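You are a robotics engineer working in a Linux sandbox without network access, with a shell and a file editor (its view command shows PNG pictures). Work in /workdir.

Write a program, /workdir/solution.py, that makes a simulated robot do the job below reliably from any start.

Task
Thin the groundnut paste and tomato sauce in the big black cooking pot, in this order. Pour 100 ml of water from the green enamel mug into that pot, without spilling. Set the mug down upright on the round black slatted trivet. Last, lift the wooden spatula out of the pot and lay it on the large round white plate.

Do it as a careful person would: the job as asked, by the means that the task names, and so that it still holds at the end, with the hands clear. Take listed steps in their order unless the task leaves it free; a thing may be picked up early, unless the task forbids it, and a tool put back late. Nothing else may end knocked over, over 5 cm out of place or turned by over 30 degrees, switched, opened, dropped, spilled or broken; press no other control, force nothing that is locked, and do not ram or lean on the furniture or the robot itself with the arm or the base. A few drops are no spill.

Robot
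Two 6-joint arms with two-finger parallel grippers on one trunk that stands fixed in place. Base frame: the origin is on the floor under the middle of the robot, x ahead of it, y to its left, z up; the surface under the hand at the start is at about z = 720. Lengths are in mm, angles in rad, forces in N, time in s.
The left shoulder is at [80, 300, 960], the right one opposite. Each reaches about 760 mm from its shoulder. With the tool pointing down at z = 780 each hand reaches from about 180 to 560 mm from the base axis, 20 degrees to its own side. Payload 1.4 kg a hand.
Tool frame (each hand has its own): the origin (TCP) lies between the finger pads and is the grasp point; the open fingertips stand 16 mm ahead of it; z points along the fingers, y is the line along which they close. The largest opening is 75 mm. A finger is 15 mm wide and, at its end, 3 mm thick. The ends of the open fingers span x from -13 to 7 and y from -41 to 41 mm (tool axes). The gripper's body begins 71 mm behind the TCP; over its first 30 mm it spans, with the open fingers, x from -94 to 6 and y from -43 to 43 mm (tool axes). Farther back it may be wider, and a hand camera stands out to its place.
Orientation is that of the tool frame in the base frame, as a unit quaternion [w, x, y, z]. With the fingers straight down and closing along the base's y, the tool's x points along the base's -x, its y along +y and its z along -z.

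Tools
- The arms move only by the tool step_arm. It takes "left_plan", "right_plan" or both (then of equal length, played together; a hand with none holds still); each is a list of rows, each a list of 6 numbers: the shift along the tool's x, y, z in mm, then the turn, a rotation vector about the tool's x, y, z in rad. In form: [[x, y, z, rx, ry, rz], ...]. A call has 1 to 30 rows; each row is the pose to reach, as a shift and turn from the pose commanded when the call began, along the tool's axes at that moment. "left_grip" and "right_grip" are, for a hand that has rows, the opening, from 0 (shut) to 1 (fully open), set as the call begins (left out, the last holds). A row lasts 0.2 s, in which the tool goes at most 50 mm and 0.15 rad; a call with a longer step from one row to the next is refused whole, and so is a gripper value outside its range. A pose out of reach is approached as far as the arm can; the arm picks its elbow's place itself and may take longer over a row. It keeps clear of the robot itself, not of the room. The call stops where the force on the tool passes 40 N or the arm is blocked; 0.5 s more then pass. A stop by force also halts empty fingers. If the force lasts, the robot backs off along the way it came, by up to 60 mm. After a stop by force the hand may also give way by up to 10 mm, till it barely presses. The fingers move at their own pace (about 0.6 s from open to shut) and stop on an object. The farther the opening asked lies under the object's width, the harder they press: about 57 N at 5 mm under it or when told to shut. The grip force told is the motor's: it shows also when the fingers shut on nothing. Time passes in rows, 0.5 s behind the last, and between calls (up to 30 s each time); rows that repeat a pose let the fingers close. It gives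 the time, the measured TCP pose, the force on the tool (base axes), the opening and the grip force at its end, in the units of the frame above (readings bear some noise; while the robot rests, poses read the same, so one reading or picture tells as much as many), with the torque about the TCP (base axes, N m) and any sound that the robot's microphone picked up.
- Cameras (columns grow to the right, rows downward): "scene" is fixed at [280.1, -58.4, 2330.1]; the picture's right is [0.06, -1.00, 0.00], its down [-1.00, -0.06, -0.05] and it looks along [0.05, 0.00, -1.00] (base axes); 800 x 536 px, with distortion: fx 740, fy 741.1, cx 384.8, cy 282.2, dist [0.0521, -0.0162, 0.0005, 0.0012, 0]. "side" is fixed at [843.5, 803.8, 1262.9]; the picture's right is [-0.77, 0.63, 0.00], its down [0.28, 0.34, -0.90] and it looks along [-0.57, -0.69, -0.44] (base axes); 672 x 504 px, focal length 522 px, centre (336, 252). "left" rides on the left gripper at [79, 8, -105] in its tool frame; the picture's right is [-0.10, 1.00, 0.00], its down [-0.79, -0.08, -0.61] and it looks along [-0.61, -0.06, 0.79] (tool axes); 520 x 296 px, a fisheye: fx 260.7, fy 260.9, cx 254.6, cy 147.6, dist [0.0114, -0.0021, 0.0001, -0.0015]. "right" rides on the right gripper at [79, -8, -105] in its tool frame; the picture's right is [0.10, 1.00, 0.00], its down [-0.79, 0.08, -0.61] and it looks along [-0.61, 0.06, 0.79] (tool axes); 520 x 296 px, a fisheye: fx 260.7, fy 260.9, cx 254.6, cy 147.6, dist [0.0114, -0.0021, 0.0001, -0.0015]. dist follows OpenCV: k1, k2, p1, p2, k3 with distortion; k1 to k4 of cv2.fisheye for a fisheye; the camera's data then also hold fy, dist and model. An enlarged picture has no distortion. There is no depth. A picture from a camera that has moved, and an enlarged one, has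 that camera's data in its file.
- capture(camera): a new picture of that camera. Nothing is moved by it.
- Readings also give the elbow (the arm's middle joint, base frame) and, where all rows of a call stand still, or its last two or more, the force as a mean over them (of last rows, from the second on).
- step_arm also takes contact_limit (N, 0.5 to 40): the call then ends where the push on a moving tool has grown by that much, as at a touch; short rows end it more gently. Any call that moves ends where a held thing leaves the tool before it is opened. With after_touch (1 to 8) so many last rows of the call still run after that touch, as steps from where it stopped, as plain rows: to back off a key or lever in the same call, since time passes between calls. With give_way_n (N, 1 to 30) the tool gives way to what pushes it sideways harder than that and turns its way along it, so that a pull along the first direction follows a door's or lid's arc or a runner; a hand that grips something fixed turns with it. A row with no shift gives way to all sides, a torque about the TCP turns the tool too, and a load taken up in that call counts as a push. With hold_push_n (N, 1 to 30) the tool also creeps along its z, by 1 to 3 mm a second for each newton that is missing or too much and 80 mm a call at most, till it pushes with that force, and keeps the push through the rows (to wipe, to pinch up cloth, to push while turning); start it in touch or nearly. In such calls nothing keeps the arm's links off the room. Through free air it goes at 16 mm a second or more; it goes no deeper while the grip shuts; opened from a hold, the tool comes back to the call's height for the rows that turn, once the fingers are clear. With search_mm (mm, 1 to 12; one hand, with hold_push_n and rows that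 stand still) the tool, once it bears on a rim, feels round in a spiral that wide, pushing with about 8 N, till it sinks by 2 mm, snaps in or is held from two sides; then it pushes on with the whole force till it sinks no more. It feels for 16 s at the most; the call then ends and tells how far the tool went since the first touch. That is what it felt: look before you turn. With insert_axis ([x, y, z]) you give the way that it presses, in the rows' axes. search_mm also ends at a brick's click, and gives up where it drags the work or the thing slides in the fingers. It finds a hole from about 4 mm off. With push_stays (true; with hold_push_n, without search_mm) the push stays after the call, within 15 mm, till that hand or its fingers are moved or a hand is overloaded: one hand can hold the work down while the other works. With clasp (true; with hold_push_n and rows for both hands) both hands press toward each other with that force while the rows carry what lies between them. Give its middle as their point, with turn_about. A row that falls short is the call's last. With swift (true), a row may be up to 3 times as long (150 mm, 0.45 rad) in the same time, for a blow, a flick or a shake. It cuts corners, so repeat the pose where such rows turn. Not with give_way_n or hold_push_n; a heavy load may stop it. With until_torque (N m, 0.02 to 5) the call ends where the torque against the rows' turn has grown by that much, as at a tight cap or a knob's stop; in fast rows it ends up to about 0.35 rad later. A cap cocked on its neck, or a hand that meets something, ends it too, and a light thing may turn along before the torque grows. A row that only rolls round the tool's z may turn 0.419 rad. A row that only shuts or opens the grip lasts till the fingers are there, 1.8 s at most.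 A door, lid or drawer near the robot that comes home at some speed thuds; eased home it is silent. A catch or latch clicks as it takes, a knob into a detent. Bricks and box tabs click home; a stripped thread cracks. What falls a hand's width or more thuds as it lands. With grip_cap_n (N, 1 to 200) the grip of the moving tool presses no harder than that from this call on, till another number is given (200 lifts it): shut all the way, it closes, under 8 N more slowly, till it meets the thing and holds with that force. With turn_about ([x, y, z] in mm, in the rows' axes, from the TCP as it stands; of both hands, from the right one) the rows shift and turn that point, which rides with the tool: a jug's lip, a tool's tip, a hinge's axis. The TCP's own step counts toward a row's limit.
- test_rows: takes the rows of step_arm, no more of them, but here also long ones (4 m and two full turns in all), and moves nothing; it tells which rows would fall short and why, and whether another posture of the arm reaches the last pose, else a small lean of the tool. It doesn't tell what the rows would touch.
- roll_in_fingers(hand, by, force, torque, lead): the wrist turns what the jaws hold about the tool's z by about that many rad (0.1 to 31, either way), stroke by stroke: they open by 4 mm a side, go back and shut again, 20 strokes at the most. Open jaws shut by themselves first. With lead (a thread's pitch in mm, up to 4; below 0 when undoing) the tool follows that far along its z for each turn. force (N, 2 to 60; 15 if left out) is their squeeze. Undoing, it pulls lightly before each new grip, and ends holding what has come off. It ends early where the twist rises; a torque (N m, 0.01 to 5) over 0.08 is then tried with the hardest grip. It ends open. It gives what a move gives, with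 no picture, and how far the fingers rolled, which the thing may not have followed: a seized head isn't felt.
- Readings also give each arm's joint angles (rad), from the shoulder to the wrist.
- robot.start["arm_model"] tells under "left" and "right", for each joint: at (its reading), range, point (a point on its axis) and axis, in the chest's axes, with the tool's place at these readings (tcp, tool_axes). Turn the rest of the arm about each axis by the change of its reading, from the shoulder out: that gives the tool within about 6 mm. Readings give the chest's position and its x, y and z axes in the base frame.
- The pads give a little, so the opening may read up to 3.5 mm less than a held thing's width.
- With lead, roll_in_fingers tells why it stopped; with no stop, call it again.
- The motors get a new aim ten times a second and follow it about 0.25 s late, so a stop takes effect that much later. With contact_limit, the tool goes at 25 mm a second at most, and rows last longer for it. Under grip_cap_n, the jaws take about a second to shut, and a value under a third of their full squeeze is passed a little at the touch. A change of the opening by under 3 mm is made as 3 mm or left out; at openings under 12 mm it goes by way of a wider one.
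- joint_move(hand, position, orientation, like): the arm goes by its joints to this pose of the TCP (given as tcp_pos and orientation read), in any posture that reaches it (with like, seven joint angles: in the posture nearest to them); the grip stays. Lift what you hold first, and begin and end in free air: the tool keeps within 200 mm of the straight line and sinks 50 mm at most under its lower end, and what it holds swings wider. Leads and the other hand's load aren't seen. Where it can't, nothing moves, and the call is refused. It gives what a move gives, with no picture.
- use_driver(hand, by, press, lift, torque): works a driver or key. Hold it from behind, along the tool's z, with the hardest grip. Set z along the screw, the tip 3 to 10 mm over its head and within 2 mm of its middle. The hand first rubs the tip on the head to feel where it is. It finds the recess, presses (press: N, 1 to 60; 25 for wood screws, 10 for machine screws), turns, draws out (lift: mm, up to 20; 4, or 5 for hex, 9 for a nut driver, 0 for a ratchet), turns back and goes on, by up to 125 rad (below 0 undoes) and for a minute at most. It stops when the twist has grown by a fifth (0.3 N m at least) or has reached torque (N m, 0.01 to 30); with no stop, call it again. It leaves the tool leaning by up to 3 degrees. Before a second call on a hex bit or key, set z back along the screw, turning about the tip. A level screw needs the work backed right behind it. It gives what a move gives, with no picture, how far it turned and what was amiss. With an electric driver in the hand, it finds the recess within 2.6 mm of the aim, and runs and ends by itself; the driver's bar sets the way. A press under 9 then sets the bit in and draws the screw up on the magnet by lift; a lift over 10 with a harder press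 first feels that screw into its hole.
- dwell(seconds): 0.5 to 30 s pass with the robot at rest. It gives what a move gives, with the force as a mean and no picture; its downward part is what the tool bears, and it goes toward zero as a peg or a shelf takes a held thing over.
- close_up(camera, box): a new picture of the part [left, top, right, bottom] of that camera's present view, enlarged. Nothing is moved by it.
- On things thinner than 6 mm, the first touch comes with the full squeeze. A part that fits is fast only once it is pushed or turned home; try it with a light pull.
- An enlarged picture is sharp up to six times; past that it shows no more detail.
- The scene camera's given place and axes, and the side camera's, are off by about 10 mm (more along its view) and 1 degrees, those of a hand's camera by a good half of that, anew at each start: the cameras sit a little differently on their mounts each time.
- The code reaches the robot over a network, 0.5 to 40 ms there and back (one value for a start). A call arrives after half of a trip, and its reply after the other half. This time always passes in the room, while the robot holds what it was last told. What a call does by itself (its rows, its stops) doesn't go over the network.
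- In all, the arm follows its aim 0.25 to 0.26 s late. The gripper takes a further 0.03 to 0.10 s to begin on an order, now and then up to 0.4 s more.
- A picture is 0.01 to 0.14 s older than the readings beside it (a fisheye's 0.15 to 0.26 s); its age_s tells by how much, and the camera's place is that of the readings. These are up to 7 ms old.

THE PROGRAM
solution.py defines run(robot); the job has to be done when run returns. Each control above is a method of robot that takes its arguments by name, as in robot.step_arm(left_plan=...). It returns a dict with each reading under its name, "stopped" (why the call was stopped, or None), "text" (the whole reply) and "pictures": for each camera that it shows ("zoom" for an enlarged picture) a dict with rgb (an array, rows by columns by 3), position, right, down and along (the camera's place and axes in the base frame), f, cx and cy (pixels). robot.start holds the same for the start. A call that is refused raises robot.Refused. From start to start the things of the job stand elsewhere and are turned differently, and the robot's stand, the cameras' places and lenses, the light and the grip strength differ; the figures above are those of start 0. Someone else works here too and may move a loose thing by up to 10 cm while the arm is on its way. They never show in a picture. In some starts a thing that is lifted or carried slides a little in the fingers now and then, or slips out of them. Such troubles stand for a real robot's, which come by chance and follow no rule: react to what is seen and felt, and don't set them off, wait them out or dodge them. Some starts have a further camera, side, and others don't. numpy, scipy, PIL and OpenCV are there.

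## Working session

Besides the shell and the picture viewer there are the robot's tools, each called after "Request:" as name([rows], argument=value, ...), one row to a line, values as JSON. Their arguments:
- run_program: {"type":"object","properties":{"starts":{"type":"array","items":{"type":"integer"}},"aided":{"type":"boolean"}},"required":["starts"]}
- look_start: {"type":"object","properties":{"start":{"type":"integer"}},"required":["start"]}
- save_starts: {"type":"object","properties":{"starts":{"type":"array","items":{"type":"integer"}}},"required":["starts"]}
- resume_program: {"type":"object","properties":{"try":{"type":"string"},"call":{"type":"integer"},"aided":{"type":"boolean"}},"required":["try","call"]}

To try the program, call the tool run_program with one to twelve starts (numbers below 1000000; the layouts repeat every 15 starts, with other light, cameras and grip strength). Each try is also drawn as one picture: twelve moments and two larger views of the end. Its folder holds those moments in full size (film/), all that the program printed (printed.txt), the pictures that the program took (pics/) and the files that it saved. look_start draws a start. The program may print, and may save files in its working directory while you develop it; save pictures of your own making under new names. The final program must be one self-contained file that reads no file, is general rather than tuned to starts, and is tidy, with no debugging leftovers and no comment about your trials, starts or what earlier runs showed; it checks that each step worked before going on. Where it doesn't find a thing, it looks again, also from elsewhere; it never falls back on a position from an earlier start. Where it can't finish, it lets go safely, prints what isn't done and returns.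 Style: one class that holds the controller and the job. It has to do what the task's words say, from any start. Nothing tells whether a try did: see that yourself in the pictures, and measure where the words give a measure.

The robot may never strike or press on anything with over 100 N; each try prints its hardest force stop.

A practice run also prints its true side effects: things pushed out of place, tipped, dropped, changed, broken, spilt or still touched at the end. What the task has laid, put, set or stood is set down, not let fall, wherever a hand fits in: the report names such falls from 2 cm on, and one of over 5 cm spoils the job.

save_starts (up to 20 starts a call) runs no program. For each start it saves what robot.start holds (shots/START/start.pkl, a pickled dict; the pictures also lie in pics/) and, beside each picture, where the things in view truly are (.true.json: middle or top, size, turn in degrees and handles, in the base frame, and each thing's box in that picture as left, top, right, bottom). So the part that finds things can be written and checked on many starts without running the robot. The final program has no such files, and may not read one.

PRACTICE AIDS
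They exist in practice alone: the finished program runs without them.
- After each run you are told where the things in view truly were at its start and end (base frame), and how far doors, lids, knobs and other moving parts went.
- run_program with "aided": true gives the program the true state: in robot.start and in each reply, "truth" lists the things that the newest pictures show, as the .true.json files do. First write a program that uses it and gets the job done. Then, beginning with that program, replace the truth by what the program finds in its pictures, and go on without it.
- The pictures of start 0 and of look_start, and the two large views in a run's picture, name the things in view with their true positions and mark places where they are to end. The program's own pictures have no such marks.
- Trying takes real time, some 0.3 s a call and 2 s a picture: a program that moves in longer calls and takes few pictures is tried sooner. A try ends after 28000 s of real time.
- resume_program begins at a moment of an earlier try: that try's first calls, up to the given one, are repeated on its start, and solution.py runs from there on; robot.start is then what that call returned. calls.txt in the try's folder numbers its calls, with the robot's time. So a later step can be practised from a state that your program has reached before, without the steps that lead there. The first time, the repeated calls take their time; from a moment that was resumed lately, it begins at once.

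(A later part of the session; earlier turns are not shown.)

View /workdir/runs/027_start313/film.png

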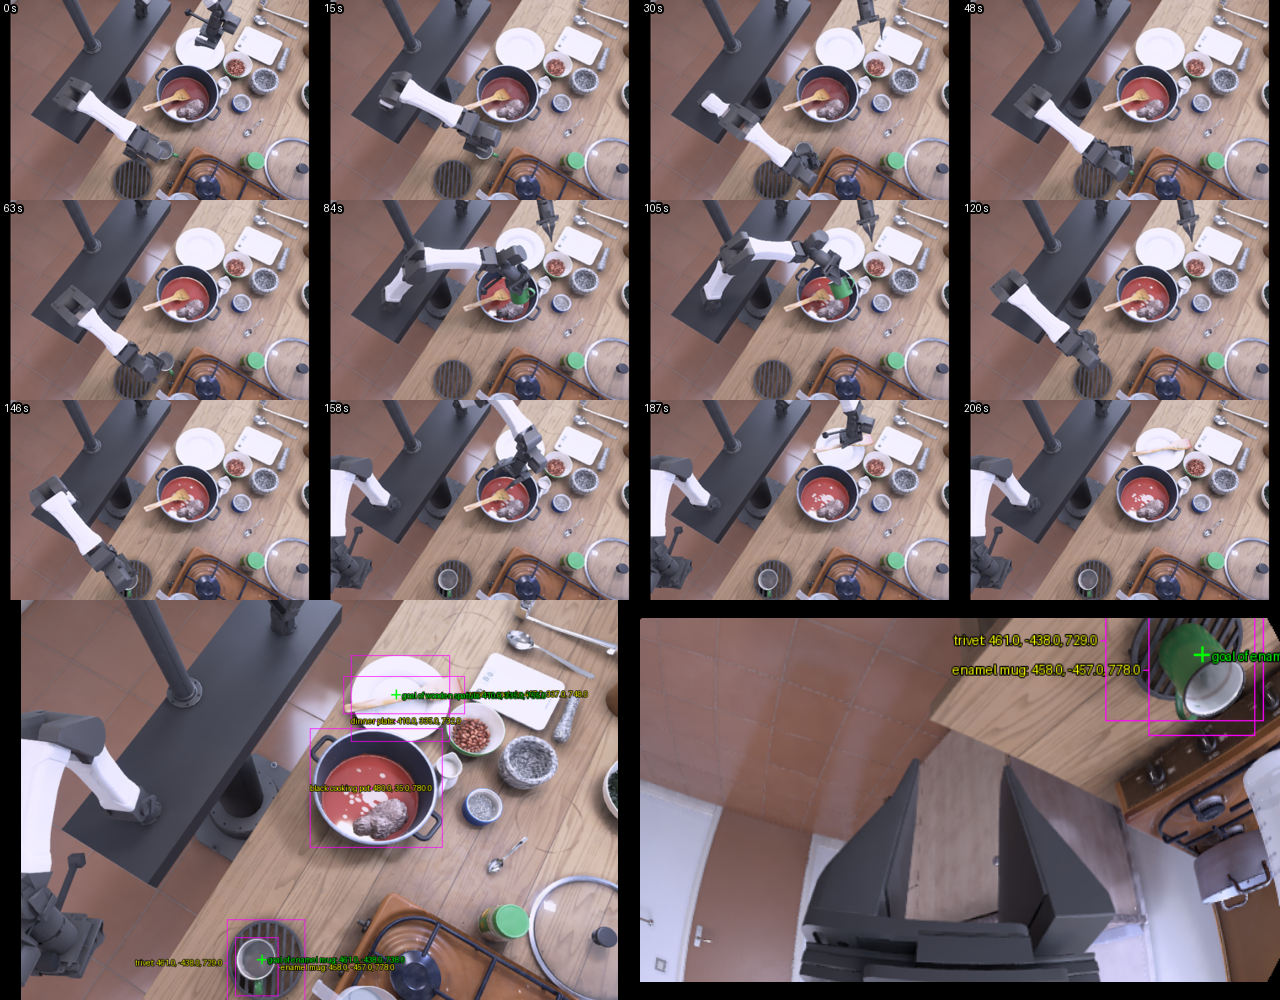

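View /workdir/runs/027_start312/film.png

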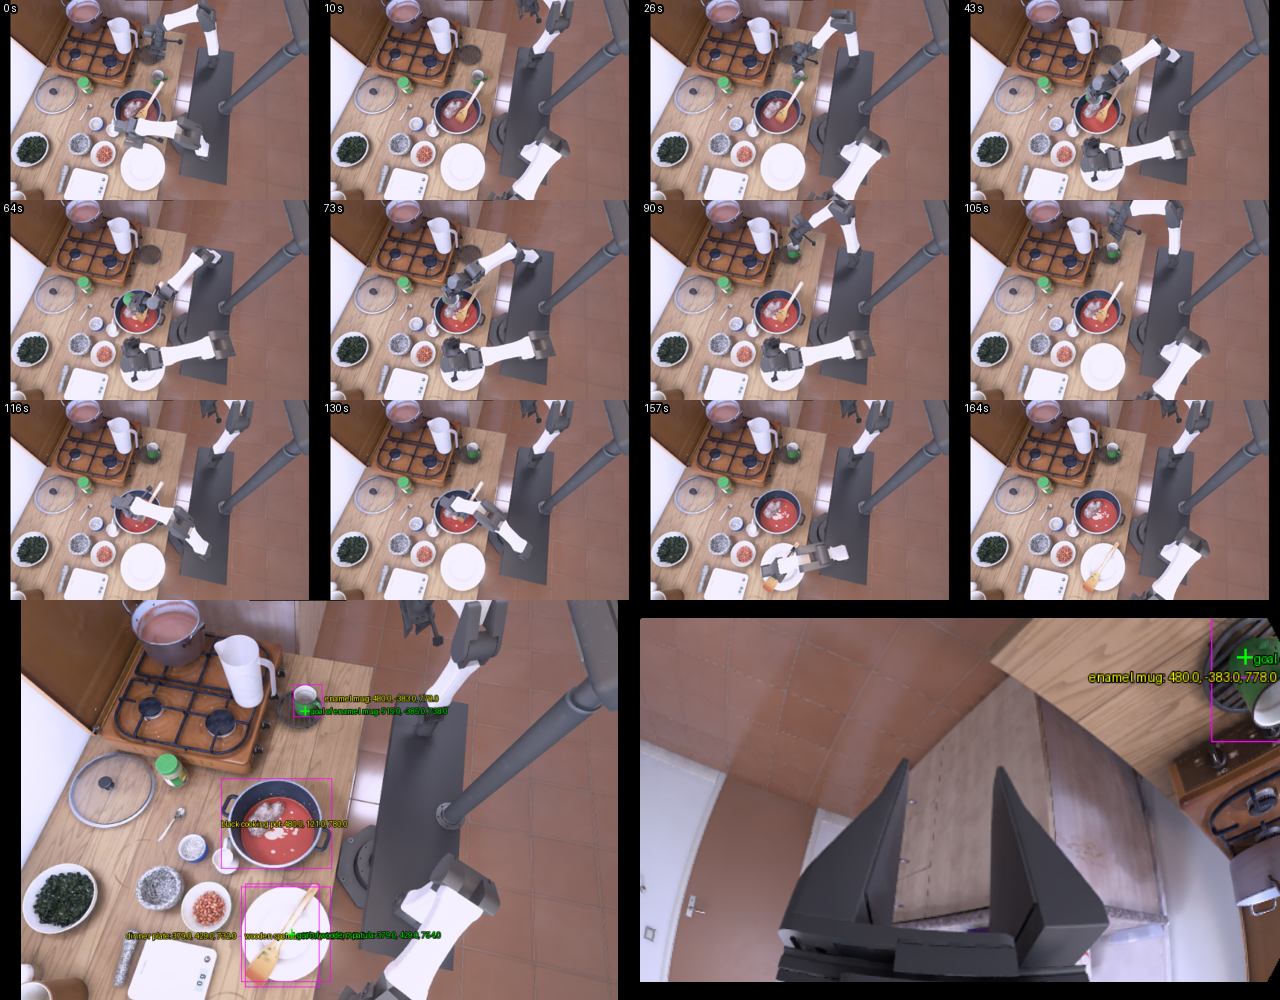

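```bash
cd /workdir && for d in runs/025_* runs/026_* runs/027_*; do echo "== $d $(md5sum < $d/solution.py | cut -c1-8)"; cat $d/printed.txt; done; md5sum solution.py; sed -n 28,52p runs/027_start313/calls.txt | cut -c1-220
```

```text
== runs/025_start300 8167935e
About 100 ml of water went into the pot.
The job is done.
== runs/025_start301 8167935e
About 100 ml of water went into the pot.
The job is done.
== runs/025_start302 8167935e
About 99 ml of water went into the pot.
The job is done.
== runs/025_start303 8167935e
Trouble: stopped in row 6 (left hand): the held thing left the tool; the commanded pose is now the measured one.
Trouble: stopped in row 8 (left hand): the held thing left the tool; the commanded pose is now the measured one.
The spatula slipped out of the fingers on the way.
About 97 ml of water went into the pot.
The job is done.
== runs/025_start304 8167935e
Trouble: stopped in row 6 (right hand): the held thing left the tool; the commanded pose is now the measured one.
The mug slipped out of the fingers on the way.
About 95 ml of water went into the pot.
Not done: spill nothing (about 12 ml were lost).
== runs/025_start305 8167935e
About 98 ml of water went into the pot.
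The job is done.
== runs/025_start306 8167935e
About 99 ml of water went into the pot.
The job is done.
== runs/025_start307 8167935e
About 100 ml of water went into the pot.
The job is done.
== runs/026_start308 8167935e
About 104 ml of water went into the pot.
The job is done.
== runs/026_start309 8167935e
About 99 ml of water went into the pot.
The job is done.
== runs/026_start310 8167935e
About 98 ml of water went into the pot.
The job is done.
== runs/026_start311 8167935e
About 95 ml of water went into the pot.
The job is done.
== runs/027_start312 8167935e
About 101 ml of water went into the pot.
The job is done.
== runs/027_start313 8167935e
Trouble: stopped in row 5 (right hand): the held thing left the tool; the commanded pose is now the measured one.
The mug slipped out of the fingers on the way.
About 103 ml of water went into the pot.
The job is done.
== runs/027_start314 8167935e
About 99 ml of water went into the pot.
The job is done.
8167935e61f16e7dbec473444fa9ff64  solution.py
28 43.0 s step_arm
29 48.1 s step_arm
30 52.5 s step_arm
31 52.5 s capture
32 53.1 s close_up
33 57.5 s step_arm
34 57.5 s capture
35 58.0 s close_up
36 60.2 s step_arm
37 62.7 s step_arm
38 62.7 s capture
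39 66.3 s step_arm
40 67.2 s step_arm
41 68.1 s step_arm
42 73.3 s step_arm
43 74.1 s step_arm
44 74.1 s capture
45 76.8 s step_arm
46 76.9 s capture
47 83.9 s step_arm
48 84.6 s step_arm
49 84.8 s capture
50 85.3 s capture
51 85.3 s close_up
52 90.0 s step_arm
```

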